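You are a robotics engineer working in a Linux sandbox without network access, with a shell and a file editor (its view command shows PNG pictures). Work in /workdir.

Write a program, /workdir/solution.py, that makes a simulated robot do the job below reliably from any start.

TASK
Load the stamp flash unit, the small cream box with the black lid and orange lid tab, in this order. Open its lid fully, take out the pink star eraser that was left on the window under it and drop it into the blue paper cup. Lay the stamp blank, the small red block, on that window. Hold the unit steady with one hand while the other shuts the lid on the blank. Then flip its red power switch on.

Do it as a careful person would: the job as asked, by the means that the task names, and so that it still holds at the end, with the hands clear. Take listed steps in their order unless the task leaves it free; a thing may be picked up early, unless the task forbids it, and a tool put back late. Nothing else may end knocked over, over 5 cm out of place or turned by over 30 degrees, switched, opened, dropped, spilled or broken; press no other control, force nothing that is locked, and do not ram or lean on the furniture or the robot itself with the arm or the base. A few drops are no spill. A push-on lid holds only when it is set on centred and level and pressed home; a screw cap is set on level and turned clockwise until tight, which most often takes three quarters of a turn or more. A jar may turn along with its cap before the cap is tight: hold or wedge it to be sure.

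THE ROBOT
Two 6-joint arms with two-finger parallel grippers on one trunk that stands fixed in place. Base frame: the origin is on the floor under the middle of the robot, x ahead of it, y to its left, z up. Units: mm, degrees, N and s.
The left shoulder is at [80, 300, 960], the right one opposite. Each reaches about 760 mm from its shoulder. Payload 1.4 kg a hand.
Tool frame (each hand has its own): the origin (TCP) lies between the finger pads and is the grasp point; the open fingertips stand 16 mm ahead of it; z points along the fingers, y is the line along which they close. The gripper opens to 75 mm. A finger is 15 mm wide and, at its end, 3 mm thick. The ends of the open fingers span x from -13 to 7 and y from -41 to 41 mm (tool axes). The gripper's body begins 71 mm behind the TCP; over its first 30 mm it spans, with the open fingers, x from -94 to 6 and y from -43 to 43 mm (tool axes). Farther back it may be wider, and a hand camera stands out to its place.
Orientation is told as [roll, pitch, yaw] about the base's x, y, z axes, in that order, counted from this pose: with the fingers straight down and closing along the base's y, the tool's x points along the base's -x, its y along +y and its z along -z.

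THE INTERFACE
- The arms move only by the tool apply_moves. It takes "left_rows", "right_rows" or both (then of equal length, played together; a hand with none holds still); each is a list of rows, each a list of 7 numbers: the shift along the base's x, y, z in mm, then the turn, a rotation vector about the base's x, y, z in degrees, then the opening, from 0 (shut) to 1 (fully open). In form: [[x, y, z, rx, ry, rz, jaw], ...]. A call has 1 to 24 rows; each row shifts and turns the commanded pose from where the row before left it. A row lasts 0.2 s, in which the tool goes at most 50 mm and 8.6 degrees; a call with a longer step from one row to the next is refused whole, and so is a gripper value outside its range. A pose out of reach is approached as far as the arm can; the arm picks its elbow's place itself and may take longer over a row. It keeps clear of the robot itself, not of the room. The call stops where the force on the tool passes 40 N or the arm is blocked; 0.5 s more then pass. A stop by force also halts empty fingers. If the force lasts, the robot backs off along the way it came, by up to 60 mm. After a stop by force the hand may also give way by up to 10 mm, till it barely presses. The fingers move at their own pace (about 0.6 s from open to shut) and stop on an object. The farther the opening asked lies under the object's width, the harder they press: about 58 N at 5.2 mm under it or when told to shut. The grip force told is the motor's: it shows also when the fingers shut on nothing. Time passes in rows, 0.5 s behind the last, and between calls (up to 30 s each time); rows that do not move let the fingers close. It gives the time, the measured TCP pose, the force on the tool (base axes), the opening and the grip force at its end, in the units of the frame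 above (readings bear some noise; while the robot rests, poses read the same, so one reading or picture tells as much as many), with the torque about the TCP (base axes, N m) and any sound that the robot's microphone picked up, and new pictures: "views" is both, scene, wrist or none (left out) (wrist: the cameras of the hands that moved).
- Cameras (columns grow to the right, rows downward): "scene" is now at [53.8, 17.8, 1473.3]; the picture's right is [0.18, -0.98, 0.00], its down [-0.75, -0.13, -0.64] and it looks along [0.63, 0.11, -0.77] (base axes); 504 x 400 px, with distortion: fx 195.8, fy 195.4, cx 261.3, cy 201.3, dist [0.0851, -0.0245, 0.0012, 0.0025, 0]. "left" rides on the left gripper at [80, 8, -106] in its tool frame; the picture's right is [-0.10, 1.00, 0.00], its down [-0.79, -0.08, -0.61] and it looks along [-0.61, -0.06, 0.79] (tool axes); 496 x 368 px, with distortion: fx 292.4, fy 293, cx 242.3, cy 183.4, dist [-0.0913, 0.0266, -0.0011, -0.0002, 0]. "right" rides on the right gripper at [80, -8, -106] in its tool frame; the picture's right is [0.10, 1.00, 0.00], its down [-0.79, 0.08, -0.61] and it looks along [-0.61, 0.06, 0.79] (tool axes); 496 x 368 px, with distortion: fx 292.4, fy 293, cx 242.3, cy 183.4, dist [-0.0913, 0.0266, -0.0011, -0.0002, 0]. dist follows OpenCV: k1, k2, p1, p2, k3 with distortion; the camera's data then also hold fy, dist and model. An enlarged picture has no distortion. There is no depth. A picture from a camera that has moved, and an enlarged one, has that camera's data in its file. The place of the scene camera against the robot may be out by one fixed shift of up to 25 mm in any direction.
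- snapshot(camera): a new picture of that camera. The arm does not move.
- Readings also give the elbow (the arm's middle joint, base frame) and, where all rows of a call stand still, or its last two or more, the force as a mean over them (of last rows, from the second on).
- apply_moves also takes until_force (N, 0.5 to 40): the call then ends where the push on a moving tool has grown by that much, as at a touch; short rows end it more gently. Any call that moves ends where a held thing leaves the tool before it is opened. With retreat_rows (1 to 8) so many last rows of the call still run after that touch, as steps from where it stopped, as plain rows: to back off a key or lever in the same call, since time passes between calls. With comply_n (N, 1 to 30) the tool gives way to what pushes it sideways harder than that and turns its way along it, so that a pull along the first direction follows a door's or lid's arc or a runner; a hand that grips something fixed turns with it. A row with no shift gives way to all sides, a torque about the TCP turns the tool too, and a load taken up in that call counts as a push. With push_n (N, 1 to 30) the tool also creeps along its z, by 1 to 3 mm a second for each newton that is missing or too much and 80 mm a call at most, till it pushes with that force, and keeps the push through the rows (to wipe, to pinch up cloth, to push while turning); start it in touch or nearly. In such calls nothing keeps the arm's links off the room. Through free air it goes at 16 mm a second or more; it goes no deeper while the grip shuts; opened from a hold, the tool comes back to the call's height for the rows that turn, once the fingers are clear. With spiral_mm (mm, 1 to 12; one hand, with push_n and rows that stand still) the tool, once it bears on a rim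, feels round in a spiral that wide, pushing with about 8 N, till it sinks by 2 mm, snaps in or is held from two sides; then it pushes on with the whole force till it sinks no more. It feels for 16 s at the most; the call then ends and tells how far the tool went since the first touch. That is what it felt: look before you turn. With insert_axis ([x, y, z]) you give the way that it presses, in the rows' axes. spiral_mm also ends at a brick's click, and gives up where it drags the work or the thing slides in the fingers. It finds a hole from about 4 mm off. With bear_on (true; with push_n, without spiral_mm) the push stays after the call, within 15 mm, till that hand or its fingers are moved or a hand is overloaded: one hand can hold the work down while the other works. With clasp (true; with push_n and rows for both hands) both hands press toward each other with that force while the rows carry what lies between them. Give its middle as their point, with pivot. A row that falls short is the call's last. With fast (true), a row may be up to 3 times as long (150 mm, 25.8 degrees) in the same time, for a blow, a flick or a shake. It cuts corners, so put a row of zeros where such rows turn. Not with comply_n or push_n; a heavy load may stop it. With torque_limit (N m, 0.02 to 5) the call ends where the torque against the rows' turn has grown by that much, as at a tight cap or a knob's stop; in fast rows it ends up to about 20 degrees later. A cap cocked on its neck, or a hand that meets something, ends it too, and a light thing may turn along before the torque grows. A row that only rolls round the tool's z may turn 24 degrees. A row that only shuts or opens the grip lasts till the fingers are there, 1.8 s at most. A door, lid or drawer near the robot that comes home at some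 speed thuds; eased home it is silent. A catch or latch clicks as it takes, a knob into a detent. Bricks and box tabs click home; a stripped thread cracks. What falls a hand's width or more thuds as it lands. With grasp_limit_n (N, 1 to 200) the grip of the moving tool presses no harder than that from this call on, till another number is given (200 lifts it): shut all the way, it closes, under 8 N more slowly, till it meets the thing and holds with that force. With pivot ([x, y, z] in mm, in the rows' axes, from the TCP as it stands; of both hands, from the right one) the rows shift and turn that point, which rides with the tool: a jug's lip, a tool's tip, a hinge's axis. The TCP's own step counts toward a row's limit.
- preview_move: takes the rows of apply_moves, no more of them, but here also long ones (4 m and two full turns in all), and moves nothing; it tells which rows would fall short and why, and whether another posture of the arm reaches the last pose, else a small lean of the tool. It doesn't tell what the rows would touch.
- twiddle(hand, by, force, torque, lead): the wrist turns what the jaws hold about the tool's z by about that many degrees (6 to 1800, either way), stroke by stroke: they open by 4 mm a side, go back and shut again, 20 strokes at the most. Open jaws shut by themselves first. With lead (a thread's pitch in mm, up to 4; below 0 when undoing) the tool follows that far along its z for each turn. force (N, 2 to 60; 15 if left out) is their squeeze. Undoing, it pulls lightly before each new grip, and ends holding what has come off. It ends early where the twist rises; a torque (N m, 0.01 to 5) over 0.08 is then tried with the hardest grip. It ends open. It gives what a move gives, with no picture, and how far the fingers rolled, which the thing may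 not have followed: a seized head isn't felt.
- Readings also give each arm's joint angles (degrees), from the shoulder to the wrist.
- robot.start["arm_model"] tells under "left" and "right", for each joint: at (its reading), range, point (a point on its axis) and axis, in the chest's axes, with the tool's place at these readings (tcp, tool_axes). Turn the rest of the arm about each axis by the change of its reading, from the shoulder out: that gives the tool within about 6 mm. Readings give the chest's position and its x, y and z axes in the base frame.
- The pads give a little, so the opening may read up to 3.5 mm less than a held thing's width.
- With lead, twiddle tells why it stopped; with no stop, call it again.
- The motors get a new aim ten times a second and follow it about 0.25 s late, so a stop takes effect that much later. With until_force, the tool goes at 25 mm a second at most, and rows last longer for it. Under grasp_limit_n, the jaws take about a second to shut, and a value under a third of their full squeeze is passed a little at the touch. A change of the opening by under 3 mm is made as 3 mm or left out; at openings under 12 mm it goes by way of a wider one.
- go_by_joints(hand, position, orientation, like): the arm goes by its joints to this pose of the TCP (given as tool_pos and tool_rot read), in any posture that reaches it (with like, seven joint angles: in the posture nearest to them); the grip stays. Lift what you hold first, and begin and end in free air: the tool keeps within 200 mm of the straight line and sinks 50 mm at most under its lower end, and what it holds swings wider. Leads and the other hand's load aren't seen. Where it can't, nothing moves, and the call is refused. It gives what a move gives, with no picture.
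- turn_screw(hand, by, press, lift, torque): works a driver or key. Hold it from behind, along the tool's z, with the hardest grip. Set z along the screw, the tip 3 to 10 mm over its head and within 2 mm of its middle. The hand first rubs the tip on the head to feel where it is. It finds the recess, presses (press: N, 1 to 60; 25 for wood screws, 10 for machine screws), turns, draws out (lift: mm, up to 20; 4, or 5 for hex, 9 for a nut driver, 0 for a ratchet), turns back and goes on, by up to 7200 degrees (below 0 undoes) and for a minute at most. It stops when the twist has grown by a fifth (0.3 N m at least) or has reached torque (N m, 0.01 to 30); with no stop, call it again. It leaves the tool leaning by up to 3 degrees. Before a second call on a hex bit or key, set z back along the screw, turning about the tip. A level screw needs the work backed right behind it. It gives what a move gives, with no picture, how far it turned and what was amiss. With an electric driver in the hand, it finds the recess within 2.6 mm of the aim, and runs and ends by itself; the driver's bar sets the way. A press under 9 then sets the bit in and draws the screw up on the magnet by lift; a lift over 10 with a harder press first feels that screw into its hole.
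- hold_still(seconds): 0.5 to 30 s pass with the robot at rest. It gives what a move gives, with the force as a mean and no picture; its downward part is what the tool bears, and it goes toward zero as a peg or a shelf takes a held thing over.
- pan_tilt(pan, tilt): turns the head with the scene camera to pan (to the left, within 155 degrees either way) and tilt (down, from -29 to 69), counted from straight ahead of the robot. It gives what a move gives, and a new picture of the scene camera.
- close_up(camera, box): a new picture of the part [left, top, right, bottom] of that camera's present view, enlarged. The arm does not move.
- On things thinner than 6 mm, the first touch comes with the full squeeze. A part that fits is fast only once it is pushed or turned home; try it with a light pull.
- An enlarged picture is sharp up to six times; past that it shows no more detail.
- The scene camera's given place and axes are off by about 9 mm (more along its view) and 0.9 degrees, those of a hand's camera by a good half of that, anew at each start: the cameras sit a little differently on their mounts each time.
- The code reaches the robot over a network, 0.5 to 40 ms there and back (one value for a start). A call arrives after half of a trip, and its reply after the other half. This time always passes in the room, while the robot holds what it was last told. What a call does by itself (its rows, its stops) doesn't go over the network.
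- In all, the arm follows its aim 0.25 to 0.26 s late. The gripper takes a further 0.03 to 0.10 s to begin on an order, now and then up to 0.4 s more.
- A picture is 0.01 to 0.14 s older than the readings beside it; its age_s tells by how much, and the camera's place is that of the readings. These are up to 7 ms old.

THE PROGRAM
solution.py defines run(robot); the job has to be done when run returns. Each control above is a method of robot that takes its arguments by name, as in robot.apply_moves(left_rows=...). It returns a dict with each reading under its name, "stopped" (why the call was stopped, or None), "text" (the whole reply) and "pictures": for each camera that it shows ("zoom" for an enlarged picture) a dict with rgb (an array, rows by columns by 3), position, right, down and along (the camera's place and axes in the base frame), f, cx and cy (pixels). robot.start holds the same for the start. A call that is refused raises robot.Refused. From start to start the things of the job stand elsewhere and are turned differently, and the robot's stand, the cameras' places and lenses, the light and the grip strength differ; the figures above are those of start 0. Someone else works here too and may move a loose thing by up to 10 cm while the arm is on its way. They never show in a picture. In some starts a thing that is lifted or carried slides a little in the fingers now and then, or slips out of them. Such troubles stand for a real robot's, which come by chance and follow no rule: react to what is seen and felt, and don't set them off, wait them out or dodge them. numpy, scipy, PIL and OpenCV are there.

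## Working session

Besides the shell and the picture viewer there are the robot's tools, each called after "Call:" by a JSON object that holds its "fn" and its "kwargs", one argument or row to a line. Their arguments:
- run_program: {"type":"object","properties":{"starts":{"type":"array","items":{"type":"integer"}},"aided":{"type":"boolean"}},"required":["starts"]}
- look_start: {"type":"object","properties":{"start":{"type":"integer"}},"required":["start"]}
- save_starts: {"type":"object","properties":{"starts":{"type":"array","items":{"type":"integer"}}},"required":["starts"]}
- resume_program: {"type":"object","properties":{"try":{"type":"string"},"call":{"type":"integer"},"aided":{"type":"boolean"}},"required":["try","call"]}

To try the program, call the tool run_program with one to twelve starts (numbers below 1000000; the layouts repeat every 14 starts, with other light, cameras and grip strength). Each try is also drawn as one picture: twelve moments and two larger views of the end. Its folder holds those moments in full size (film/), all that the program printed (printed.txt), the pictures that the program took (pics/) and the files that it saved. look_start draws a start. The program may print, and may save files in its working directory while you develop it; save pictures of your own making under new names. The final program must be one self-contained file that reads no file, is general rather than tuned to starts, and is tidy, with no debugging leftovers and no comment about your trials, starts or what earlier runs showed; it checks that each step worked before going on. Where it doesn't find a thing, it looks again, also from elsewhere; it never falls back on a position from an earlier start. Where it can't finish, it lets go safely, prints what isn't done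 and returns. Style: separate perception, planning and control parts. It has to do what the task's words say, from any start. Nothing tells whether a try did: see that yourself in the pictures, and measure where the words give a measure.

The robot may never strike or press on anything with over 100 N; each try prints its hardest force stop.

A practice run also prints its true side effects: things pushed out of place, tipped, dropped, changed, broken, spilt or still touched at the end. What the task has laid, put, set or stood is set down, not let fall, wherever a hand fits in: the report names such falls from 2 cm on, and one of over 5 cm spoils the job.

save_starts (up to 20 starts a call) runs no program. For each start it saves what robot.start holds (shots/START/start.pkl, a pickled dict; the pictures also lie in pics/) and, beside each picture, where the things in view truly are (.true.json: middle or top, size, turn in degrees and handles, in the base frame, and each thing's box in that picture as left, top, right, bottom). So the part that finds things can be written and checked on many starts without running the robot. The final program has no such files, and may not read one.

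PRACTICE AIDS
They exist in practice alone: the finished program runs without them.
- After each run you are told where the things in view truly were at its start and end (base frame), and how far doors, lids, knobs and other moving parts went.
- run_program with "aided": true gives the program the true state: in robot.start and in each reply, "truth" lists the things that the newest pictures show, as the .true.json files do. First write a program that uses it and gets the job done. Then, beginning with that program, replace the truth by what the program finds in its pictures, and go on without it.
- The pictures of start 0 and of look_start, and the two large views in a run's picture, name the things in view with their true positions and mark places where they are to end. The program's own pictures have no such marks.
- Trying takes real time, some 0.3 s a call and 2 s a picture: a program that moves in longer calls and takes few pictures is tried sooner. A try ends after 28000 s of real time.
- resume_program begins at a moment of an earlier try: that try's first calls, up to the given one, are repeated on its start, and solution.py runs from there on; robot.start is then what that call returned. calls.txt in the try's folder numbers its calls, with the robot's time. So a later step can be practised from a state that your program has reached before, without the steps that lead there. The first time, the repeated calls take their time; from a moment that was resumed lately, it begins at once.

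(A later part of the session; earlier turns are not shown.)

```bash
cd /workdir; for s in 212 217 218 222; do echo == $s; ls -la --time-style=full-iso runs/027_start$s | tail -9; ls runs/027_start$s/pics | tail -3; cat runs/027_start$s/printed.txt; done; ls runs/027_start213; grep -n "shut_lid" -A60 runs/027_start213/notes.txt | head -90
```

```text
== 212
-rw-r--r--  1 agent agent 199065 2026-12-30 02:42:23.585930511 +0000 d110_blank.png
-rw-r--r--  1 agent agent 228496 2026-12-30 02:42:27.272800733 +0000 d111_unit.png
-rw-r--r--  1 agent agent 217354 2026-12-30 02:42:34.700801047 +0000 d113_fix.png
-rw-r--r--  1 agent agent 215131 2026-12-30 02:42:41.608801338 +0000 d115_fix.png
-rw-r--r--  1 agent agent 215866 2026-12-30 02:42:57.272801999 +0000 d121_fix.png
-rw-r--r--  1 agent agent 242901 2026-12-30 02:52:51.340827056 +0000 d123_fix.png
drwxr-xr-x  2 agent agent   4096 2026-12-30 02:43:04.968802323 +0000 pics
-rw-r--r--  1 agent agent      0 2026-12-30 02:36:46.500786360 +0000 printed.txt
-rw-r--r--  1 agent agent  86300 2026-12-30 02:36:46.166398620 +0000 solution.py
146_right.png
148_right.json
148_right.png
== 217
-rw-r--r--  1 agent agent 236185 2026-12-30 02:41:45.128798956 +0000 d114_fix.png
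-rw-r--r--  1 agent agent 229376 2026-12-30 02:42:22.020800512 +0000 d123_blank.png
-rw-r--r--  1 agent agent 264405 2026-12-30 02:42:26.116800685 +0000 d124_unit.png
-rw-r--r--  1 agent agent 235341 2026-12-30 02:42:33.624801001 +0000 d126_fix.png
-rw-r--r--  1 agent agent 231368 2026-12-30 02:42:39.556801252 +0000 d128_fix.png
-rw-r--r--  1 agent agent 263039 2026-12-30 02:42:55.856801939 +0000 d134_fix.png
drwxr-xr-x  2 agent agent   4096 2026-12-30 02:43:03.431348661 +0000 pics
-rw-r--r--  1 agent agent     61 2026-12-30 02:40:41.832796286 +0000 printed.txt
-rw-r--r--  1 agent agent  86300 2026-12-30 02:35:51.033698046 +0000 solution.py
161_right.png
164_right.json
164_right.png
lay_blank: the left hand does not see the blank where it was
== 218
-rw-r--r--  1 agent agent 209519 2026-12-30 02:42:04.540799775 +0000 d116_blank.png
-rw-r--r--  1 agent agent 249895 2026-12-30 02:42:08.236799930 +0000 d117_unit.png
-rw-r--r--  1 agent agent 260961 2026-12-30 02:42:15.480800236 +0000 d119_fix.png
-rw-r--r--  1 agent agent 255458 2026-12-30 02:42:21.796800502 +0000 d121_fix.png
-rw-r--r--  1 agent agent 237639 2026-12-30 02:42:38.576801210 +0000 d127_fix.png
-rw-r--r--  1 agent agent 259704 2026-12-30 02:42:46.240801533 +0000 d129_fix.png
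drwxr-xr-x  2 agent agent   4096 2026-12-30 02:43:01.389693511 +0000 pics
-rw-r--r--  1 agent agent      0 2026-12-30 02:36:19.380368551 +0000 printed.txt
-rw-r--r--  1 agent agent  86300 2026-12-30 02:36:19.072402211 +0000 solution.py
162_scene.png
163_zoom.json
163_zoom.png
== 222
-rw-r--r--  1 agent agent 229879 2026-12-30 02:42:02.284799679 +0000 d115_blank.png
-rw-r--r--  1 agent agent 256744 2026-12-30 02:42:05.864799830 +0000 d116_unit.png
-rw-r--r--  1 agent agent 237490 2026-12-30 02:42:14.164800181 +0000 d118_fix.png
-rw-r--r--  1 agent agent 237352 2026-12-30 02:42:20.372800442 +0000 d120_fix.png
-rw-r--r--  1 agent agent 272834 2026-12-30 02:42:38.564801210 +0000 d126_fix.png
-rw-r--r--  1 agent agent 276545 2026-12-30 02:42:45.284801493 +0000 d128_fix.png
drwxr-xr-x  2 agent agent   4096 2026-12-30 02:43:00.371761303 +0000 pics
-rw-r--r--  1 agent agent      0 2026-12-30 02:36:16.988785115 +0000 printed.txt
-rw-r--r--  1 agent agent  86300 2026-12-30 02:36:16.690292037 +0000 solution.py
160_scene.png
161_zoom.json
161_zoom.png
calls.txt
d013_cup.png
d015_blank.png
d016_unit.png
d018_fix.png
d020_fix.png
d049_unit.png
d050_unit.png
d052_cup.png
d054_eraser.png
d056_fix.png
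d059_fix.png
d061_fix.png
d069_fix.png
d072_fix.png
d079_cup.png
d087_unit.png
d089_blank.png
d091_fix.png
d094_fix.png
d096_fix.png
d105_fix.png
d116_blank.png
d117_unit.png
d119_fix.png
d121_fix.png
d127_fix.png
d129_fix.png
d135_blank.png
d165_unit.png
d167_fix.png
d168_under.png
d172_fix.png
d173_under.png
d176_unit.png
d179_cup.png
d181_fix.png
d183_fix.png
d185_fix.png
d202_unit.png
d205_fix.png
d206_under.png
d210_fix.png
d211_under.png
film
film.png
log.pkl
notes.txt
pics
printed.txt
solution.py
104:[116] == shut_lid 0 t 180.90
105-[117]   fit_unit True [724.8  38.3 880.5] -45.85 lid 99.60 -24.00 share 0.95 bod121/124 but18/18 dis28/28 lev10/10 lid74/87 pla21/22 tab30/32 win67/67
106-[118]   travel left err [-1.   0.3 -4.7]
107-[119]   fix left OK [-151.3  -68.1  172.9] d [-0.   0.5  2.6] [-0.2 -0.3  0.1] x [0.5 0.  0.  0. ] share 0.81 bod80/103 but18/23 dis33/36 lev5/6 lid51/70 pla8/20 tab0/0 win69/69
108-[119] == fork_lid 0 t 187.70
109-[120]   travel left err [ 2.9 -0.3  2.4]
110-[121]   fix left OK [-115.   102.9  217.2] d [ 2.8 -3.  -3. ] [-0.3  0.6 -1.2] x [-0.7  0.   0.   0. ] share 0.95 lid60/60 tab2/5
111-[123]   settle left [-92.  102.7 218. ] err [ 0.3  0.2 -0.6] [-0.1 -0.2 -0. ] n 2
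112-[124]   settle left [-63.  102.7 218. ] err [ 0.   0.1 -1.3] [-0.2 -0.3  0.1] n 1
113-[125]   gap left 25.00 25.90 0.00
114-[126]   travel right err [1.8 2.3 4.3]
115-[127]   fix right OK [ -32.8 -165.   164.5] d [ 16.3 -10.3 -14.8] [-2.1  3.5 -0.7] x [0.4 0.  0.  0. ] share 0.90 bod104/140 but23/23 dis36/36 lev6/8 lid92/97 pla26/27 tab24/24 win75/75
116-[128]   travel right err [  0.5  -2.1 -10.7]
117-[129]   fix right OK [ -50.4 -103.5  112.1] d [-0.3  4.  -2.6] [-0.2  0.6  0.2] x [0.6 0.  0.  0. ] share 0.81 bod35/51 but11/23 dis20/20 lev0/4 lid75/83 pla19/19 tab16/16
118-[130]   gap right 0.00 0.00 33.20
119-[132]   settle right [-51.9 -87.8  95.4] err [-0.2  0.6  1.6] [-0.  -0.6  0.2] n 2
120-[133]   push right F [ 0.  0. -8.] lag [-0.8 -0.1 -4.6] rot [ 1.1 -0.3  0.1] ft [-0.6 -0.7  4.9] ang -9.8 gap 0.00
121-[133]   bear [-0.9 -0.1  4.9] [-0.8 -0.1 -4.6]
122-[135]   thing blank True [722.9  42.6 960.5] u [-4.4  1.6 80. ] 68 0
123-[135] == swing_lid 0 t 216.20
124-[136]   push left F [0. 0. 0.] lag [ -0.5   3.9 -12.4] rot [-0.9  0.5 -0. ] ft [6.  5.7 0.1] ang 96.2 gap 25.90
125-[136]   bear [-0.6  0.5  5.1] [-0.8 -0.1 -4.6]
126-[137]   push left F [0. 0. 0.] lag [ -1.8   6.1 -11.5] rot [-0.8  0.6  0.5] ft [5.7 6.6 1.2] ang 89.6 gap 26.10
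127-[137]   bear [-0.7 -0.1  5.1] [-0.8 -0.1 -4.6]
128-[138]   push left F [0. 0. 0.] lag [ -2.4   8.2 -10.5] rot [-1.   0.5  1. ] ft [3.9 4.2 1.3] ang 83.1 gap 26.10
129-[138]   bear [-0.7  0.2  5.3] [-0.7 -0.2 -4.6]
130-[139]   push left F [0. 0. 0.] lag [-3.7  7.7 -9.5] rot [-0.8  0.6  0.8] ft [3.7 6.1 1.3] ang 75.1 gap 25.90
131-[139]   bear [-0.6  0.6  6. ] [-0.7 -0.2 -4.6]
132-[140]   push left F [0. 0. 0.] lag [-4.2  9.7 -7.5] rot [-1.   0.6  1.1] ft [2.  3.1 0. ] ang 68.8 gap 25.90
133-[140]   bear [-0.9 -0.1  5. ] [-0.7 -0.2 -4.7]
134-[141]   push left F [0. 0. 0.] lag [-5.2  9.2 -6.8] rot [-1.   0.7  1.1] ft [2.8 3.  2.1] ang 61.0 gap 25.90
135-[141]   bear [-0.9 -0.8  5.2] [-0.7 -0.2 -4.7]
136-[142]   push left F [0. 0. 0.] lag [-5.8 12.2 -4. ] rot [-0.8  0.5  1.4] ft [1.4 4.  0.9] ang 55.5 gap 25.90
137-[142]   bear [ 0.1 -0.2  5.5] [-0.8 -0.3 -4.7]
138-[143]   push left F [0. 0. 0.] lag [-7.   9.6 -4.3] rot [-0.8  1.   1.4] ft [0.5 2.4 0.4] ang 46.6 gap 25.90
139-[143]   bear [-0.6  0.1  5.4] [-0.8 -0.3 -4.7]
140-[144]   push left F [0. 0. 0.] lag [-6.9 11.4 -1.1] rot [-0.9  0.9  1.5] ft [-0.7  2.7  1.8] ang 40.9 gap 25.90
141-[144]   bear [-0.7 -0.5  5.5] [-0.8 -0.3 -4.7]
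142-[145]   push left F [0. 0. 0.] lag [-3.1  0.9 -6.1] rot [-1.3  1.5  0.4] ft [0.8 1.8 0.4] ang 27.7 gap 26.10
143-[145]   bear [-0.5 -0.2  5.4] [-0.8 -0.3 -4.6]
144-[146]   push left F [0. 0. 0.] lag [-2.6  0.7 -4.3] rot [-1.1  1.4  0.3] ft [1.4 1.3 0.2] ang 21.3 gap 26.10
145-[146]   bear [-0.4 -0.7  4.5] [-0.8 -0.3 -4.6]
146-[147]   push left F [0. 0. 0.] lag [-3.2 -0.1 -1.9] rot [-0.9  1.4  0.5] ft [0.9 0.4 1.2] ang 15.3 gap 26.10
147-[147]   bear [-0.3 -0.6  4.4] [-0.8 -0.3 -4.6]
148-[149]    ! {'heard': 'thud'}
149-[151]   push left F [-0.  -0.5 -1.7] lag [ 2.2 -4.3  2.8] rot [-0.4  0.1  0.3] ft [ 1.3 -0.3  3.5] ang -1.2 gap 26.10
150-[151]   bear [-0.1 -0.2  5.6] [-0.8 -0.4 -4.6]
151-[152]   push left F [ 0.   0.1 -3.6] lag [ 1.3 -2.4  2.2] rot [-0.1 -0.3  0.4] ft [0.5 0.2 3.9] ang -1.8 gap 26.20
152-[152]   bear [-1.3  0.3  5.3] [-0.8 -0.4 -4.7]
153-[153]   push left F [ 0.   0.2 -5.6] lag [ 1.2 -2.4  1. ] rot [ 0.1 -0.5  0.3] ft [0.1 0.1 5. ] ang -2.4 gap 26.20
154-[153]   bear [0.2 0.  5.5] [-0.8 -0.4 -4.6]
155-[153] == unfork_lid 0 t 263.70
156-[155]   gap left 37.00 37.00 0.10
157-[157]   settle left [-63.  -25.  113.2] err [ 0.1 -1.  -2.1] [0.4 0.3 0.7] n 2
158-[161]   travel left err [-1.7 -2.7  2.1]
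159-[162]   gap left 75.00 75.00 0.00
160-[163]   travel right err [-0.3 -0.5  8.7]
161-[164]   gap right 75.00 74.80 0.00
162-[165]   fit_unit True [725.   38.2 880.5] -45.96 lid 0.28 -24.00 share 0.92 bod100/102 but18/18 dis28/28 lev10/10 lid70/85 pla21/22 tab26/32 win26/27
163-[166]   travel left err [ 1.1 -0.3 -5.5]
164-[167]   fix left OK [-137.3  -65.1  122.4] d [-3.4  3.   0.6] [ 0.5 -0.2  0.3] x [-0.3  0.   0.   0. ] share 0.61 bod47/77 but15/23 dis31/36 lev6/8 lid80/98 pla18/21 tab2/38 win26/70
```

```bash
cd /workdir; cat src/i_job.py
```

```text
# ======================================================================================================
# Control: the steps of the job
# ======================================================================================================

ATTEMPTS = 5
HOLD_FORCE, FLIP_FORCE = 8.0, 25.0
LEAD_FORCE = 0.28  # N for each degree by which the command runs ahead of the lid


class Job:
    """Each step begins by looking at how things stand, so that it can be tried again after a mishap."""

    def __init__(self, robot):
        self.rig, self.bench, self.attempt = Rig(robot), Bench(), 0
        self.head, self.hands = Head(self.rig), [Hand(self.rig, side) for side in SIDES]

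    # ---- getting about

    def travel(self, hand, goal):
        hand.travel(goal, self.bench.obstacles(but=hand.load) if self.bench.unit else [])

    def park(self, hand):
        if not hand.parked:
            side = SIDES[hand.side]
            self.travel(hand, Pose((360, side * 400, 1080), pointing(side * 18, 45)))
            hand.set_gap(FULL_GAP)
            hand.parked = True

    def clear_hands(self):
        """Puts back what a hand still holds, draws the hands away from what they touch, and parks them."""
        for hand in self.hands:
            if hand.load:
                self.set_down(hand, hand.taken_from)
            if self.bench.unit and clearance(hand.hull(), hand.pose, self.bench.obstacles()) < 8:
                hand.slide(hand.pose)
                hand.let_go(min(hand.gap + 8, FULL_GAP))
                hand.slide(drawn_back(hand.pose, 55))
            self.park(hand)

    # ---- looking

    def look_round(self, search):
        """Tries the search with the head as it is, then turned other ways."""
        for aim in sorted(Head.AIMS, key=lambda other: other != self.head.aim):
            if aim != self.head.aim:
                self.head.turn_to(aim)
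                if self.bench.unit:
                    self.head.align(self.bench)
            if search():
                return True
        return False

    def check_unit(self):
        """Parks the hands and sees where the unit stands, and how far its lid is open."""
        bench, before = self.bench, self.bench.unit
        self.clear_hands()
        angles = (bench.lid, 0, LID_OPEN, *range(12, 90, 15))
        if not self.look_round(lambda: fit_unit(self.head.enlarge(before.at(Z * 110), 280), bench, angles)):
            raise Trouble("lost sight of the unit")
        if norm(bench.unit.p - before.p) > 5:
            for hand in self.hands:
                hand.doubt_bias()

    def switch_is_on(self):
        self.check_unit()
        if not self.look_round(lambda: fit_lever(self.head.enlarge(self.bench.unit.at(SWITCH), 70), self.bench)):
            raise Trouble("the switch is not seen")
        return self.bench.lever > LEVER_ON - 5

    def seen(self, thing):
        return locate(thing, self.bench, self.head.look(), self.head.enlarge)

    def seen_by(self, hand, thing):
        view = hand.in_room(hand.look())
        return locate(thing, self.bench, view, lambda point, radius: view)

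    def find(self, thing):
        """Looks for a loose thing with the head, then with each hand's camera from above the bench."""
        if self.look_round(lambda: self.seen(thing)):
            return
        for hand in self.hands:
            self.orient(hand)
            beside = self.bench.unit.p + [-70, SIDES[hand.side] * 170, 0]
            self.travel(hand, plan_peek(hand, self.bench, beside, 60, 50))
            found = self.seen_by(hand, thing)
            self.park(hand)
            if found:
                return
        raise Trouble(f"the {thing.name} was not found")

    def sight(self, hand, thing=None):
        """Lets the hand find its true pose, the lid's angle and the thing's place from its own camera."""
        bench, view = self.bench, hand.look()
        if hand.load:
            hand.hold = fit_hold(view, hand.load, hand.hold)
        others = [part for part in bench.loose(but=thing) if not hand.load or hand.load.name not in part.name]

        def parts(x):
            return bench.fixture(bench.lid + x[0]) + blinds(others) + (thing.parts(x[1:]) if thing else [])

        def matches(fit):
            return (thing.share(fit) if thing else max(fit.share(), fit.share(*BOLD_PARTS) - 0.1)) > 0.55

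        x = hand.fix(view, parts, [1.5, 4, 4, 4], matches)
        if x is not None:
            bench.lid = bench.lid + x[0]
            if thing:
                thing.place = thing.shifted(x[1:])
        return x is not None

    def confirm(self, hand, name, thing=None):
        """Sights the unit or the thing, if need be from a second place."""
        if not self.sight(hand, thing):
            pose = hand.pose_at(hand.aim)
            hand.slide(hover(pose, 18))
            if not self.sight(hand, thing):
                raise Trouble(f"the {hand.side} hand does not see the {name} where it was")
            hand.slide(pose)

    def orient(self, hand):
        """Shows the hand the unit from a safe distance."""
        self.travel(hand, plan_outlook(hand, self.bench))
        if not self.sight(hand):
            hand.doubt_bias()
            self.confirm(hand, "unit")

    # ---- loose things

    def take(self, thing, grasp):
        """Picks the thing up. The grasp is planned anew once the hand knows its true pose."""
        hand = grasp.hand
        self.orient(hand)
        grasp = plan_grasp([hand], self.bench, thing, grasp.release.p, grasp.pitch)
        approach = thing.place.inverse() @ grasp.pose
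        thing.tried.append(grasp.pose)
        hand.opening = grasp.opening
        self.travel(hand, hover(grasp.pose))
        for height in (60, 28):
            hand.settle(hover(thing.place @ approach, height), 4)
            self.confirm(hand, thing.name, thing)
        hand.settle((thing.place @ approach).moved(Z * 6))
        hand.slide(thing.place @ approach, 5)
        hand.set_gap(0)
        if not 0.6 * grasp.width < hand.gap < grasp.width + 6:
            raise Trouble(f"the fingers did not close on the {thing.name}")
        hand.note_load(thing)
        thing.tried.clear()
        hand.expect_no(hand.slide(hover(hand.pose_at(hand.aim), 30)))
        return grasp

    def set_down(self, hand, release):
        """Lowers the held thing until it touches, and lets go."""
        pose = release_pose(hand, release)
        eye_height = (pose @ hand.mount).p[2] - release.p[2]
        self.travel(hand, hover(pose, max(30, 50 - eye_height)))
        self.sight(hand)
        pose = release_pose(hand, release)
        hand.settle(pose.moved(Z * 8), 2)
        hand.slide(pose.moved(Z * -8), 4)
        hand.load.place = Pose(release.p)
        hand.let_go(open_gap(hand.gap))
        hand.slide(hover(pose, 45))

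    def move(self, thing, grasp):
        """Carries the thing as planned, and sees how it lies then."""
        self.set_down(grasp.hand, self.take(thing, grasp).release)
        self.clear_hands()
        self.find(thing)

    def drop_in_cup(self, hand, tilt):
        """Lets the held thing go just above the cup's rim, once the hand's camera has seen the cup under it."""
        cup = self.bench.cup
        for _ in range(4):
            pose = drop_pose(hand, self.bench, tilt)
            self.travel(hand, hover(pose, np.interp(tilt_of(pose), (45, 70), (45, 22))))
            if self.sight(hand, cup):
                hand.settle(drop_pose(hand, self.bench, tilt), 3)
                if self.sight(hand, cup) and norm(hand.load_middle()[:2] - cup.place.p[:2]) < 8:
                    hand.load.place = None
                    hand.let_go(open_gap(hand.gap))
                    hand.slide(hand.pose_at(hand.aim).moved(Z * 30))
                    return
            elif not (self.seen(cup) or self.seen_by(hand, cup)):
                break
        raise Trouble("the cup is no longer where it was")

    def eraser_is_in_cup(self):
        """Looks into the cup with the head and, if that shows nothing, with a hand from above."""
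        cup = self.bench.cup
        self.find(cup)
        if pink_in_cup(self.head.enlarge(cup.place.at(Z * 50), 110), cup):
            return True
        hand = nearest_hand(self.hands, cup.place.p)
        self.travel(hand, plan_peek(hand, self.bench, cup.place.at(Z * 30), 70, 64, 58))
        view, seen_cup = hand.in_room(hand.look()), copy.copy(cup)
        fit_thing(view, self.bench, seen_cup, cup.place.p)
        self.park(hand)
        return pink_in_cup(view, seen_cup)

    def blank_is_under_lid(self):
        """Both hands look through the gap under the shut lid; from two sides, a shift in any direction shows."""
        for hand in self.hands:
            self.travel(hand, plan_peek(hand, self.bench, self.bench.unit.at(WINDOW + Z * 12), 3))
            self.sight(hand)
            seen = red_across(hand.in_room(hand.look()), self.bench.blank)
            self.park(hand)
            if not seen:
                return False
        return True

    # ---- the lid

    def fork_lid(self, hand, edge):
        """Slips the fingers astride the lid's side edge."""
        bench = self.bench
        hand.opening = loose_fork_gap(bench.lid)
        self.travel(hand, fork_pose(hand, bench.unit, edge, bench.lid, -40))
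        if bench.lid < 15:
            self.confirm(hand, "lid")
        else:
            self.sight(hand)
        hand.settle(fork_pose(hand, bench.unit, edge, bench.lid, -12))
        hand.settle(fork_pose(hand, bench.unit, edge, bench.lid, FORK_DEPTH), 3)
        hand.set_gap(FORK_GAP)

    def swing_lid(self, hand, edge, goal, press, watch=lambda: None):
        """Turns the lid to its end and presses it there. The command leads as far as the lid's resistance needs."""
        unit, way = self.bench.unit, 1 if goal else -1
        command, angle, lag = self.bench.lid, self.bench.lid, 0.0
        while way * (command - angle) < 18 / LEAD_FORCE:
            if way * (goal - angle) > 6:
                lag = max(way * (command - angle), 0)
            elif way * (command - goal) >= lag + press / LEAD_FORCE:
                break
            landing = not goal and 0 < angle < 17
            command = min(command - 7, -lag - 9) if landing else command + way * 7
            on_arc = np.clip(np.clip(command, angle - 18, angle + 18), -3, LID_OPEN + 4)
            force = lid_frame(unit, angle).R[:, 2] * (command - on_arc) * LEAD_FORCE
            hand.push(fork_pose(hand, unit, edge, on_arc, FORK_DEPTH), force, 0.7 if landing else 8.0)
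            angle = fork_angle(unit, hand.pose)
            watch()
        self.bench.lid = float(np.clip(angle - 2 * way, 0, LID_OPEN))

    def unfork_lid(self, hand, edge):
        bench = self.bench
        hand.slide(fork_pose(hand, bench.unit, edge, bench.lid, FORK_DEPTH), 12)
        hand.set_gap(loose_fork_gap(bench.lid))
        hand.settle(fork_pose(hand, bench.unit, edge, bench.lid, FORK_DEPTH), 3)
        hand.slide(fork_pose(hand, bench.unit, edge, bench.lid, -40))

    def bear_down(self, hand, pose):
        """Keeps the shut fingers pressed on the unit's top."""
        if hand.read("ft_force")[2] < HOLD_FORCE / 4:
            hand.anchor(np.zeros(6))
            hand.expect_no(hand.push(pose, -Z * HOLD_FORCE, 8.0))
        if norm(hand.pose.p - pose.p) > 14:
            raise Trouble("the holding hand is not on the unit")

    # ---- the steps

    def survey(self):
        """Moves the hands out of the way, and finds the unit, the cup and the blank."""
        for hand in self.hands:
            if hand.pose.p[2] < BENCH_HEIGHT + 80:
                hand.slide(hand.pose.moved(Z * 85), 30)
            self.park(hand)
            hand.calibrate_mount()

        def unit_found():
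            self.bench.unit = self.head.find_unit()
            return self.bench.unit is not None

        if not self.look_round(unit_found):
            raise Trouble("the unit was not found")
        self.bench.eraser.place = self.bench.unit @ Pose(WINDOW)
        self.find(self.bench.cup)
        self.find(self.bench.blank)

    def open_lid(self):
        self.check_unit()
        if self.bench.lid < LID_OPEN - 2.5:
            hand, edge = plan_fork(self.hands, self.bench)
            self.orient(hand)
            self.fork_lid(hand, edge)
            self.swing_lid(hand, edge, LID_OPEN, 2 + 2 * self.attempt)
            self.unfork_lid(hand, edge)
            self.check_unit()
        if self.bench.lid < LID_OPEN - 2.5:
            raise Trouble(f"the lid is open by {self.bench.lid:.0f} degrees only")

    def bin_eraser(self):
        """Drops the eraser into the cup, by way of the unit's top if no one hand reaches both."""
        bench = self.bench
        self.open_lid()
        if self.attempt and not self.seen(bench.eraser) and self.eraser_is_in_cup():
            return
        self.find(bench.cup)
        self.find(bench.eraser)
        mouth, stopover = bench.cup.place.at(Z * (CUP_HEIGHT + 20)), bench.unit.at((-15, -55, UNIT_TOP))
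        grasp = plan_carry(self.hands, bench, bench.eraser, mouth, stopover)
        if np.allclose(grasp.release.p, stopover):
            self.move(bench.eraser, grasp)
            grasp = plan_grasp(self.hands, bench, bench.eraser, mouth)
        self.drop_in_cup(grasp.hand, tilt_of(self.take(bench.eraser, grasp).release))
        self.clear_hands()
        if not self.eraser_is_in_cup():
            raise Trouble("the eraser is not seen in the cup")

    def lay_blank(self):
        """Sets the blank down on the window. If it has fallen over, it is turned and tipped until it lies flat."""
        bench, blank = self.bench, self.bench.blank
        self.open_lid()
        self.find(blank)
        window, stopover = bench.unit.at(WINDOW), bench.unit.p + [-160, 200, 0]
        for _ in range(6):
            if not on_window(bench, blank):
                self.move(blank, plan_carry(self.hands, bench, blank, window, stopover, 0 if blank.upright else 90))
        if not on_window(bench, blank):
            raise Trouble("the blank does not lie flat on the window")

    def shut_lid(self):
        """One hand bears down on the unit's top for as long as the other swings the lid down and presses it home."""
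        bench = self.bench
        if self.attempt:
            self.lay_blank()
        self.check_unit()
        hand, edge = plan_fork(self.hands, bench)
        helper, = (other for other in self.hands if other is not hand)
        self.orient(hand)
        self.fork_lid(hand, edge)
        self.orient(helper)
        rest = plan_hold(helper, bench, hand, edge)
        self.travel(helper, hover(rest, 35))
        self.sight(helper)
        helper.set_gap(0)
        helper.settle(rest.moved(Z * 5), 2)
        helper.expect_no(helper.push(rest, -Z * HOLD_FORCE, 8.0))
        self.bear_down(helper, rest)
        if self.attempt < 2 and self.seen(bench.blank) and not on_window(bench, bench.blank):
            raise Trouble("the blank is no longer on the window")
        self.swing_lid(hand, edge, 0, 5 + 2 * self.attempt, lambda: self.bear_down(helper, rest))
        self.unfork_lid(hand, edge)
        helper.slide(hover(rest, 45), 12)
        self.check_unit()
        if bench.lid > 1.5:
            raise Trouble(f"the lid stands open by {bench.lid:.0f} degrees")
        if self.attempt < ATTEMPTS - 1 and not self.blank_is_under_lid():
            raise Trouble("the blank is not seen under the lid where it was laid")

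    def switch_on(self):
        """Squeezes the lever up between one finger under it and the other on the unit's top."""
        if self.switch_is_on():
            return
        self.find(self.bench.cup)
        hand, pose = plan_flip(self.hands, self.bench)
        self.orient(hand)
        self.travel(hand, drawn_back(pose, 50))
        self.sight(hand)
        hand.settle(drawn_back(pose, 28), 3)
        self.confirm(hand, "switch")
        hand.settle(pose)
        up, clicks = pose.R[:, 1] * np.sign(pose.R[2, 1]), self.rig.clicks
        for gap in (60, 54, 48, 44, 40):
            if self.rig.clicks == clicks:
                hand.slide(pose.moved(up * (64 - gap) / 2))
                hand.set_gap(gap, FLIP_FORCE + 8 * self.attempt)
        hand.set_gap(FULL_GAP)
        hand.slide(drawn_back(pose.moved(up * 5), 50))
        if not self.switch_is_on():
            raise Trouble("the switch is still off")

    # ---- seeing the steps through

    def carry_out(self, step):
        for self.attempt in range(ATTEMPTS):
            try:
                return step()
            except Trouble as trouble:
                print(f"{step.__name__}: {trouble}")
                if self.attempt == ATTEMPTS - 1:
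                    raise

    def give_up(self):
        try:
            self.carry_out(self.clear_hands)
        except Trouble:
            print("The hands could not be parked.")


def run(robot):
    job = Job(robot)
    steps = [("find the things", job.survey), ("open the lid", job.open_lid),
             ("drop the eraser into the cup", job.bin_eraser), ("lay the blank on the window", job.lay_blank),
             ("shut the lid", job.shut_lid), ("switch the unit on", job.switch_on)]
    for index, (_, step) in enumerate(steps):
        try:
            job.carry_out(step)
        except Exception as error:
            print(f"Giving up ({error}). Not done: " + "; ".join(name for name, _ in steps[index:]))
            job.give_up()
            return
    print("Done: the eraser is in the cup, the blank lies under the shut lid, and the unit is on.")
```

```bash
cd /workdir; cat src/h_control.py
```

```text
# ======================================================================================================
# Control: the head and the hands
# ======================================================================================================

GRIP_FORCE = 30.0


class Rig:
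    """The link to the robot. It keeps the newest readings and counts the clicks that were heard."""

    def __init__(self, robot):
        self.robot, self.state, self.clicks = robot, robot.start, 0

    def call(self, control, **arguments):
        try:
            reply = getattr(self.robot, control)(**arguments)
        except self.robot.Refused as refusal:
            raise Trouble(f"{control} was refused: {refusal}") from refusal
        if "left_tool_pos" in reply:
            self.state = reply
        self.clicks += "click" in str(reply.get("heard"))
        return reply


class Head:
    """The scene camera. error (a shift and a turn) corrects the pose that is given for it."""

    AIMS = ((0.0, 45.0), (25.0, 38.0), (-25.0, 38.0), (0.0, 60.0))

    def __init__(self, rig):
        self.rig, self.error, self.aim, self.wide = rig, np.zeros(6), None, None

    def corrected(self, view):
        return view.seen_from(view.pose.moved(self.error[:3], self.error[3:]))

    def turn_to(self, aim):
        self.aim, self.wide = aim, View(self.rig.call("pan_tilt", pan=aim[0], tilt=aim[1])["pictures"]["scene"])

    def look(self):
        return self.corrected(View(self.rig.call("snapshot", camera="scene")["pictures"]["scene"]))

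    def enlarge(self, point, radius):
        """An enlarged picture of what lies within the radius round the point."""
        wide = self.corrected(self.wide)
        half = np.clip(radius * wide.focal[0] / wide.pose.local(point)[2], 20, 180) * np.array([1, 0.8])
        middle = np.clip(wide.project(point), half, wide.size - half - 1)
        box = [int(edge) for edge in (*(middle - half), *(middle + half))]
        return self.corrected(View(self.rig.call("close_up", camera="scene", box=box)["pictures"]["zoom"]))

    def find_unit(self):
        """The shut unit's pose, or None. As the unit stands level on the bench, it also levels the camera."""
        for guess in unit_guesses(self.look()):
            found = fit_shut_unit(self.enlarge(guess.at(Z * 60), 230), guess)
            if found:
                self.error = self.error + found[1]
                return found[0]
        return None

    def align(self, bench):
        """Corrects the camera's pose by the unit, after the head has turned."""
        self.error = self.error + fit_camera(self.enlarge(bench.unit.at(Z * 100), 270), bench)


class Hand:
    """One arm, moved in true poses. bias (six joint offsets and a shift) tells these from the readings.

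    aim holds the motor angles at which the arm is meant to stand, command those that the robot was told.
    load is the thing in the fingers and hold its pose in the tool frame.
    """

    BIAS_SPREAD = np.array([1.0, 1.0, 1.5, 2.5, 2.5, 3.0, 16, 16, 10])
    BIAS_DRIFT = np.array([0.2, 0.15, 0.2, 0.3, 0.3, 0.4, 0.7, 0.7, 0.7])

    def __init__(self, rig, side):
        self.rig, self.side, self.arm = rig, side, Arm(rig.state, side)
        self.bias, self.covariance, self.last_fix = np.zeros(9), np.diag(self.BIAS_SPREAD ** 2), self.reading
        self.mount = self.reading.inverse() @ View(rig.state["pictures"][side]).pose
        self.opening, self.parked = FULL_GAP, False
        self.load = self.hold = self.held_gap = self.taken_from = None
        self.anchor(np.zeros(6))

    def read(self, name):
        return np.array(self.rig.state[f"{self.side}_{name}"], float)

    @property
    def reading(self):
        turned = Rotation.from_euler("xyz", self.read("tool_rot"), degrees=True).as_matrix()
        return Pose(self.read("tool_pos"), turned @ FINGERS_DOWN)

    @property
    def joints(self):
        return self.arm.inverse(self.reading, self.read("joint angles")[Arm.JOINTS])[0]

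    @property
    def gap(self):
        return float(self.read("finger_gap"))

    @property
    def pose(self):
        return self.pose_at(self.joints)

    def pose_at(self, joints, change=0.0):
        """The tool's true pose at these motor angles; change is added to the bias."""
        bias = self.bias + change
        return self.arm.forward(joints + bias[:6]).moved(bias[6:])

    def joints_for(self, goal, seed=None, margin=0.0):
        """The motor angles that bring the tool to the goal, or None."""
        seed = self.arm.seed(goal) if seed is None else seed + self.bias[:6]
        joints, miss = self.arm.inverse(goal.moved(-self.bias[6:]), seed)
        joints = joints - self.bias[:6]
        inside = (joints > self.arm.limits[:, 0] + margin).all() and (joints < self.arm.limits[:, 1] - margin).all()
        return joints if miss < 1 and inside and joints[2] > 17 + margin else None

    def reach(self, goal):
        joints = self.joints_for(goal, self.aim)
        if joints is None:
            raise Trouble(f"the {self.side} hand cannot reach {np.round(goal.p)}")
        return joints

    def hull(self):
        """Points on the hand and on what it holds (tool frame)."""
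        points = hand_points(self.side, max(self.gap, self.opening))
        return np.vstack([points, self.hold.at(self.load.corners())]) if self.load else points

    def load_middle(self):
        return (self.pose @ self.hold).at(self.load.corners()).mean(0)

    # ---- moving

    def anchor(self, sense):
        """Aims at where the arm stands. sense tells which way each joint moved last, and so how it trails."""
        self.aim, self.sense, self.trim = self.joints, sense, np.zeros(6)
        self.command = self.aim + self.lead()

    def lead(self):
        """How far the command stays ahead of the aim."""
        return Arm.FRICTION * self.sense + self.trim

    def play(self, rows, **options):
        """Runs rows of shifts and turns; tells why they were cut short, if they were."""
        jaw, stop, self.parked = float(np.clip(self.opening / FULL_GAP, 0, 1)), None, False
        rows = [[*map(float, row), jaw] for row in rows]
        while rows and not stop:
            reply = self.rig.call("apply_moves", **{f"{self.side}_rows": rows[:24]}, **options)
            fell_short = next((key for key in reply if key.startswith(f"{self.side} hand")), None)
            stop, rows = reply["stopped"] or fell_short, rows[24:]
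        if stop:
            self.rig.call("hold_still", seconds=0.8)
            self.anchor(np.zeros(6))
        if self.load and self.gap < 0.6 * self.held_gap:
            name, self.load.place, self.load = self.load.name, None, None
            raise Trouble(f"the {name} slipped out of the fingers")
        return stop

    def drive(self, commands, pace):
        """Takes the command through a list of motor angles, easing in and out, at up to pace mm a row."""
        commands = np.array([self.command, *commands])
        legs = [np.linspace(a, b, 6, endpoint=False) for a, b in zip(commands, commands[1:])]
        fine = np.vstack([*legs, commands[-1]])
        poses = [self.arm.forward(joints) for joints in fine]
        way = np.cumsum([0] + [max(norm(b.p - a.p) / pace, norm(turn_between(a.R, b.R)) / min(6.5, pace / 2.5), 1e-6)
                               for a, b in zip(poses, poses[1:])])
        steps = np.arange(int(np.ceil(way[-1])) + 1)
        speeds = np.minimum(np.minimum(steps, steps[::-1]) + 0.5, 1)
        marks = np.r_[0, np.cumsum(speeds)] / speeds.sum() * way[-1]
        poses = [self.arm.forward(np.array([np.interp(mark, way, angles) for angles in fine.T])) for mark in marks]
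        rows = [np.r_[b.p - a.p, turn_between(a.R, b.R)] for a, b in zip(poses, poses[1:])]
        self.command = commands[-1]
        return self.play(rows + [np.zeros(6)] * 2)

    def follow(self, route, pace):
        """Moves through a list of motor angles, with the command ahead by what friction holds each joint back."""
        commands = []
        for joints in route:
            self.sense = np.clip(self.sense + (joints - self.aim) / 0.15, -1, 1)
            commands += [self.aim + self.lead(), joints + self.lead()]
            self.aim = joints
        return self.drive(commands, pace)

    def expect_no(self, stop):
        if stop:
            raise Trouble(f"the {self.side} hand was stopped: {stop}")

    def travel(self, goal, obstacles):
        self.trim = np.zeros(6)
        self.expect_no(self.follow(plan_route(self, goal, self.hull(), obstacles), 22.0 if self.load else 32.0))
        self.anchor(self.sense)

    def slide(self, goal, pace=9.0):
        """Moves on a straight line."""
        start = self.pose_at(self.aim)
        pieces = int(norm(goal.p - start.p) / 25) + 1
        return self.follow([self.reach(start.towards(goal, (k + 1) / pieces)) for k in range(pieces)], pace)

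    def settle(self, goal, tolerance=1.2):
        """Slides to the goal and takes out what is left of the way (in free air).

        Friction makes a large joint jump when it turns back, so these only go on; the wrist does the rest.
        """
        self.expect_no(self.slide(goal))
        for _ in range(3):
            joints, miss = self.joints, goal.p - self.pose.p
            change = self.arm.correction(joints, miss, self.sense)
            if not tolerance < norm(miss) < 22 or norm(self.pose_at(joints + change).p - goal.p) > norm(miss) - 0.7:
                break
            self.trim = self.trim + change
            self.drive([self.aim + self.lead()], 9.0)
        if norm(self.pose.p - goal.p) > tolerance + 8:
            self.trim = np.zeros(6)
            raise Trouble(f"the {self.side} hand did not get to its place")

    def push(self, pose, force, pace=12.0):
        """Commands the pose, and as much beyond it as makes the soft arm exert the force there."""
        self.aim, self.sense, self.trim = self.reach(pose), np.zeros(6), np.zeros(6)
        command = np.clip(self.aim + self.arm.give(self.aim, force), *(self.arm.limits + [1, -1]).T)
        command[2] = max(command[2], 18)
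        return self.drive([command], pace)

    def set_gap(self, gap, force=GRIP_FORCE):
        self.opening = gap
        self.play([np.zeros(6)], grasp_limit_n=force)
        if abs(self.gap - gap) > 2:
            self.play([np.zeros(6)])

    def note_load(self, thing):
        """Notes that the fingers have shut on the thing, which centres it between them."""
        self.load, self.hold, self.held_gap = thing, self.pose.inverse() @ thing.frame, self.gap
        self.taken_from = Pose(thing.place.p, self.pose.R)
        self.hold.p[1] -= self.hold.at(thing.corners())[:, 1].mean()

    def let_go(self, gap):
        self.load = None
        self.set_gap(gap)

    # ---- seeing

    def snapshot(self):
        return View(self.rig.call("snapshot", camera=self.side)["pictures"][self.side]).seen_from(self.mount)

    def look(self):
        """A picture of the hand's camera, posed in the tool frame, with the fingers masked."""
        view = self.snapshot()
        view.free = beside_hand(view, self.gap)
        return view

    def in_room(self, view):
        return view.seen_from(self.pose @ self.mount)

    def calibrate_mount(self):
        self.mount = fit_mount(self.snapshot(), self.gap)

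    def doubt_bias(self):
        self.covariance = np.diag(self.BIAS_SPREAD ** 2)

    def fix(self, view, parts, spread, accept):
        """Fits the bias and the parameters of parts(x) to the picture. Gives the latter, or None if not accepted."""
        joints = self.joints

        def model(x):
            pose = self.pose_at(joints, x[:9])
            held = blinds(self.load.shape(pose @ self.hold)) if self.load else []
            return view.seen_from(pose @ self.mount), parts(x[9:]) + held

        moved, turned = norm(self.reading.p - self.last_fix.p), norm(turn_between(self.last_fix.R, self.reading.R))
        drift = self.BIAS_DRIFT * (1 + moved / 100 + turned / 50)
        root = np.diag(np.r_[np.zeros(9), spread])
        root[:9, :9] = np.linalg.cholesky(self.covariance + np.diag(drift ** 2))
        fit = Fit(model, root, 60, 4.0)
        if not accept(fit):
            return None
        self.bias, self.covariance, self.last_fix = self.bias + fit.x[:9], fit.covariance[:9, :9], self.reading
        return fit.x[9:]
```

```bash
cd /workdir; cat dev/e_under.py; echo ------; cat dev/e_rare.py; echo -----; cat dev/e_slip.py; cat dev/s.sh; cat dev/n.sh
```

```text
# experiment: the first look under the lid fails
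_ra=red_across; _looks=[0]
def red_across(v,t):
    _looks[0]+=1; return _ra(v,t) and _looks[0]!=2
------


# experiment: force the rare paths
_cnt={'relay':0,'cup':0,'win':0,'in_shut':False}
_pc=plan_carry
def plan_carry(hands,bench,thing,target,stopover,pitch=0):
    if thing.name=='eraser' and not _cnt['relay']:
        _cnt['relay']=1; return plan_grasp([nearest_hand(hands,stopover)],bench,thing,stopover)
    return _pc(hands,bench,thing,target,stopover,pitch)
_drop0=Job.drop_in_cup
def drop_in_cup(self,hand,tilt):
    if not _cnt['cup']:
        _cnt['cup']=1; self.travel(hand,hover(drop_pose(hand,self.bench,tilt),40)); raise Trouble('fake cup loss')
    return _drop0(self,hand,tilt)
Job.drop_in_cup=drop_in_cup
_ow=on_window
def on_window(b,t):
    if _cnt['in_shut'] and _cnt['win']<2:
        _cnt['win']+=1; return False
    return _ow(b,t)
_shut0=Job.shut_lid
def shut_lid(self):
    _cnt['in_shut']=True; return _shut0(self)
Job.shut_lid=shut_lid
FLIP_FORCE=2.0
-----


# experiment: drop each thing once in mid carry, and mislead the belief about the cup once
_rng=np.random.default_rng(); _dropped=set(); _state={'hand':None}
_travel0=Hand.travel
def _travel(self,goal,obstacles):
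    _state['hand']=self if self.load and self.load.name not in _dropped else None
    try: return _travel0(self,goal,obstacles)
    finally: _state['hand']=None
Hand.travel=_travel
_call0=Rig.call
def _call(self,control,**k):
    h=_state['hand']
    if h and control=='apply_moves':
        rows=k[h.side+'_rows']; n=len(rows); i=int(_rng.integers(0,max(1,n-5)))
        for r in rows[i:i+2]: r[6]=0.75
        _dropped.add(h.load.name); _state['hand']=None; note('DROP',h.load.name,i,n)
    return _call0(self,control,**k)
Rig.call=_call
_drop0=Job.drop_in_cup
def drop_in_cup(self,hand,tilt):
    if 'eraser' in _dropped and 'cup' not in _dropped:
        _dropped.add('cup'); a=_rng.uniform(0,360); d=_rng.uniform(40,100)
        self.bench.cup.place=self.bench.cup.place.moved(turn(Z*a)@X*d); note('CUP',a,d)
    return _drop0(self,hand,tilt)
Job.drop_in_cup=drop_in_cup
def shut_lid(self): pass
def switch_on(self): pass
Job.shut_lid=shut_lid; Job.switch_on=switch_on
#!/bin/bash
cd /workdir/runs
for r in $1_start*; do echo -n "$r: "; grep -h "settle\|!\|PRINT" $r/notes.txt | grep -v "held thing lef\|Done" | sed 's/  */ /g; s/\[ /[/g' | awk '/settle/{split($0,a,"err "); printf "%s %s | ", $1, a[2]; next}{printf "%s | ", substr($0,1,70)}' ; echo; done | sed 's/\] \[[^]]*\] n /]/g'
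#!/bin/bash
# n.sh run from to : compact notes
awk -v a=$2 -v b=$3 '{n=substr($1,2)+0; if(n>=a&&n<=b)print}' /workdir/runs/$1/notes.txt | sed 's/  */ /g; s/\[ /[/g; s/np.float64//g' | grep -v "${4:-ZZZ}" | cut -c1-${W:-190}
```

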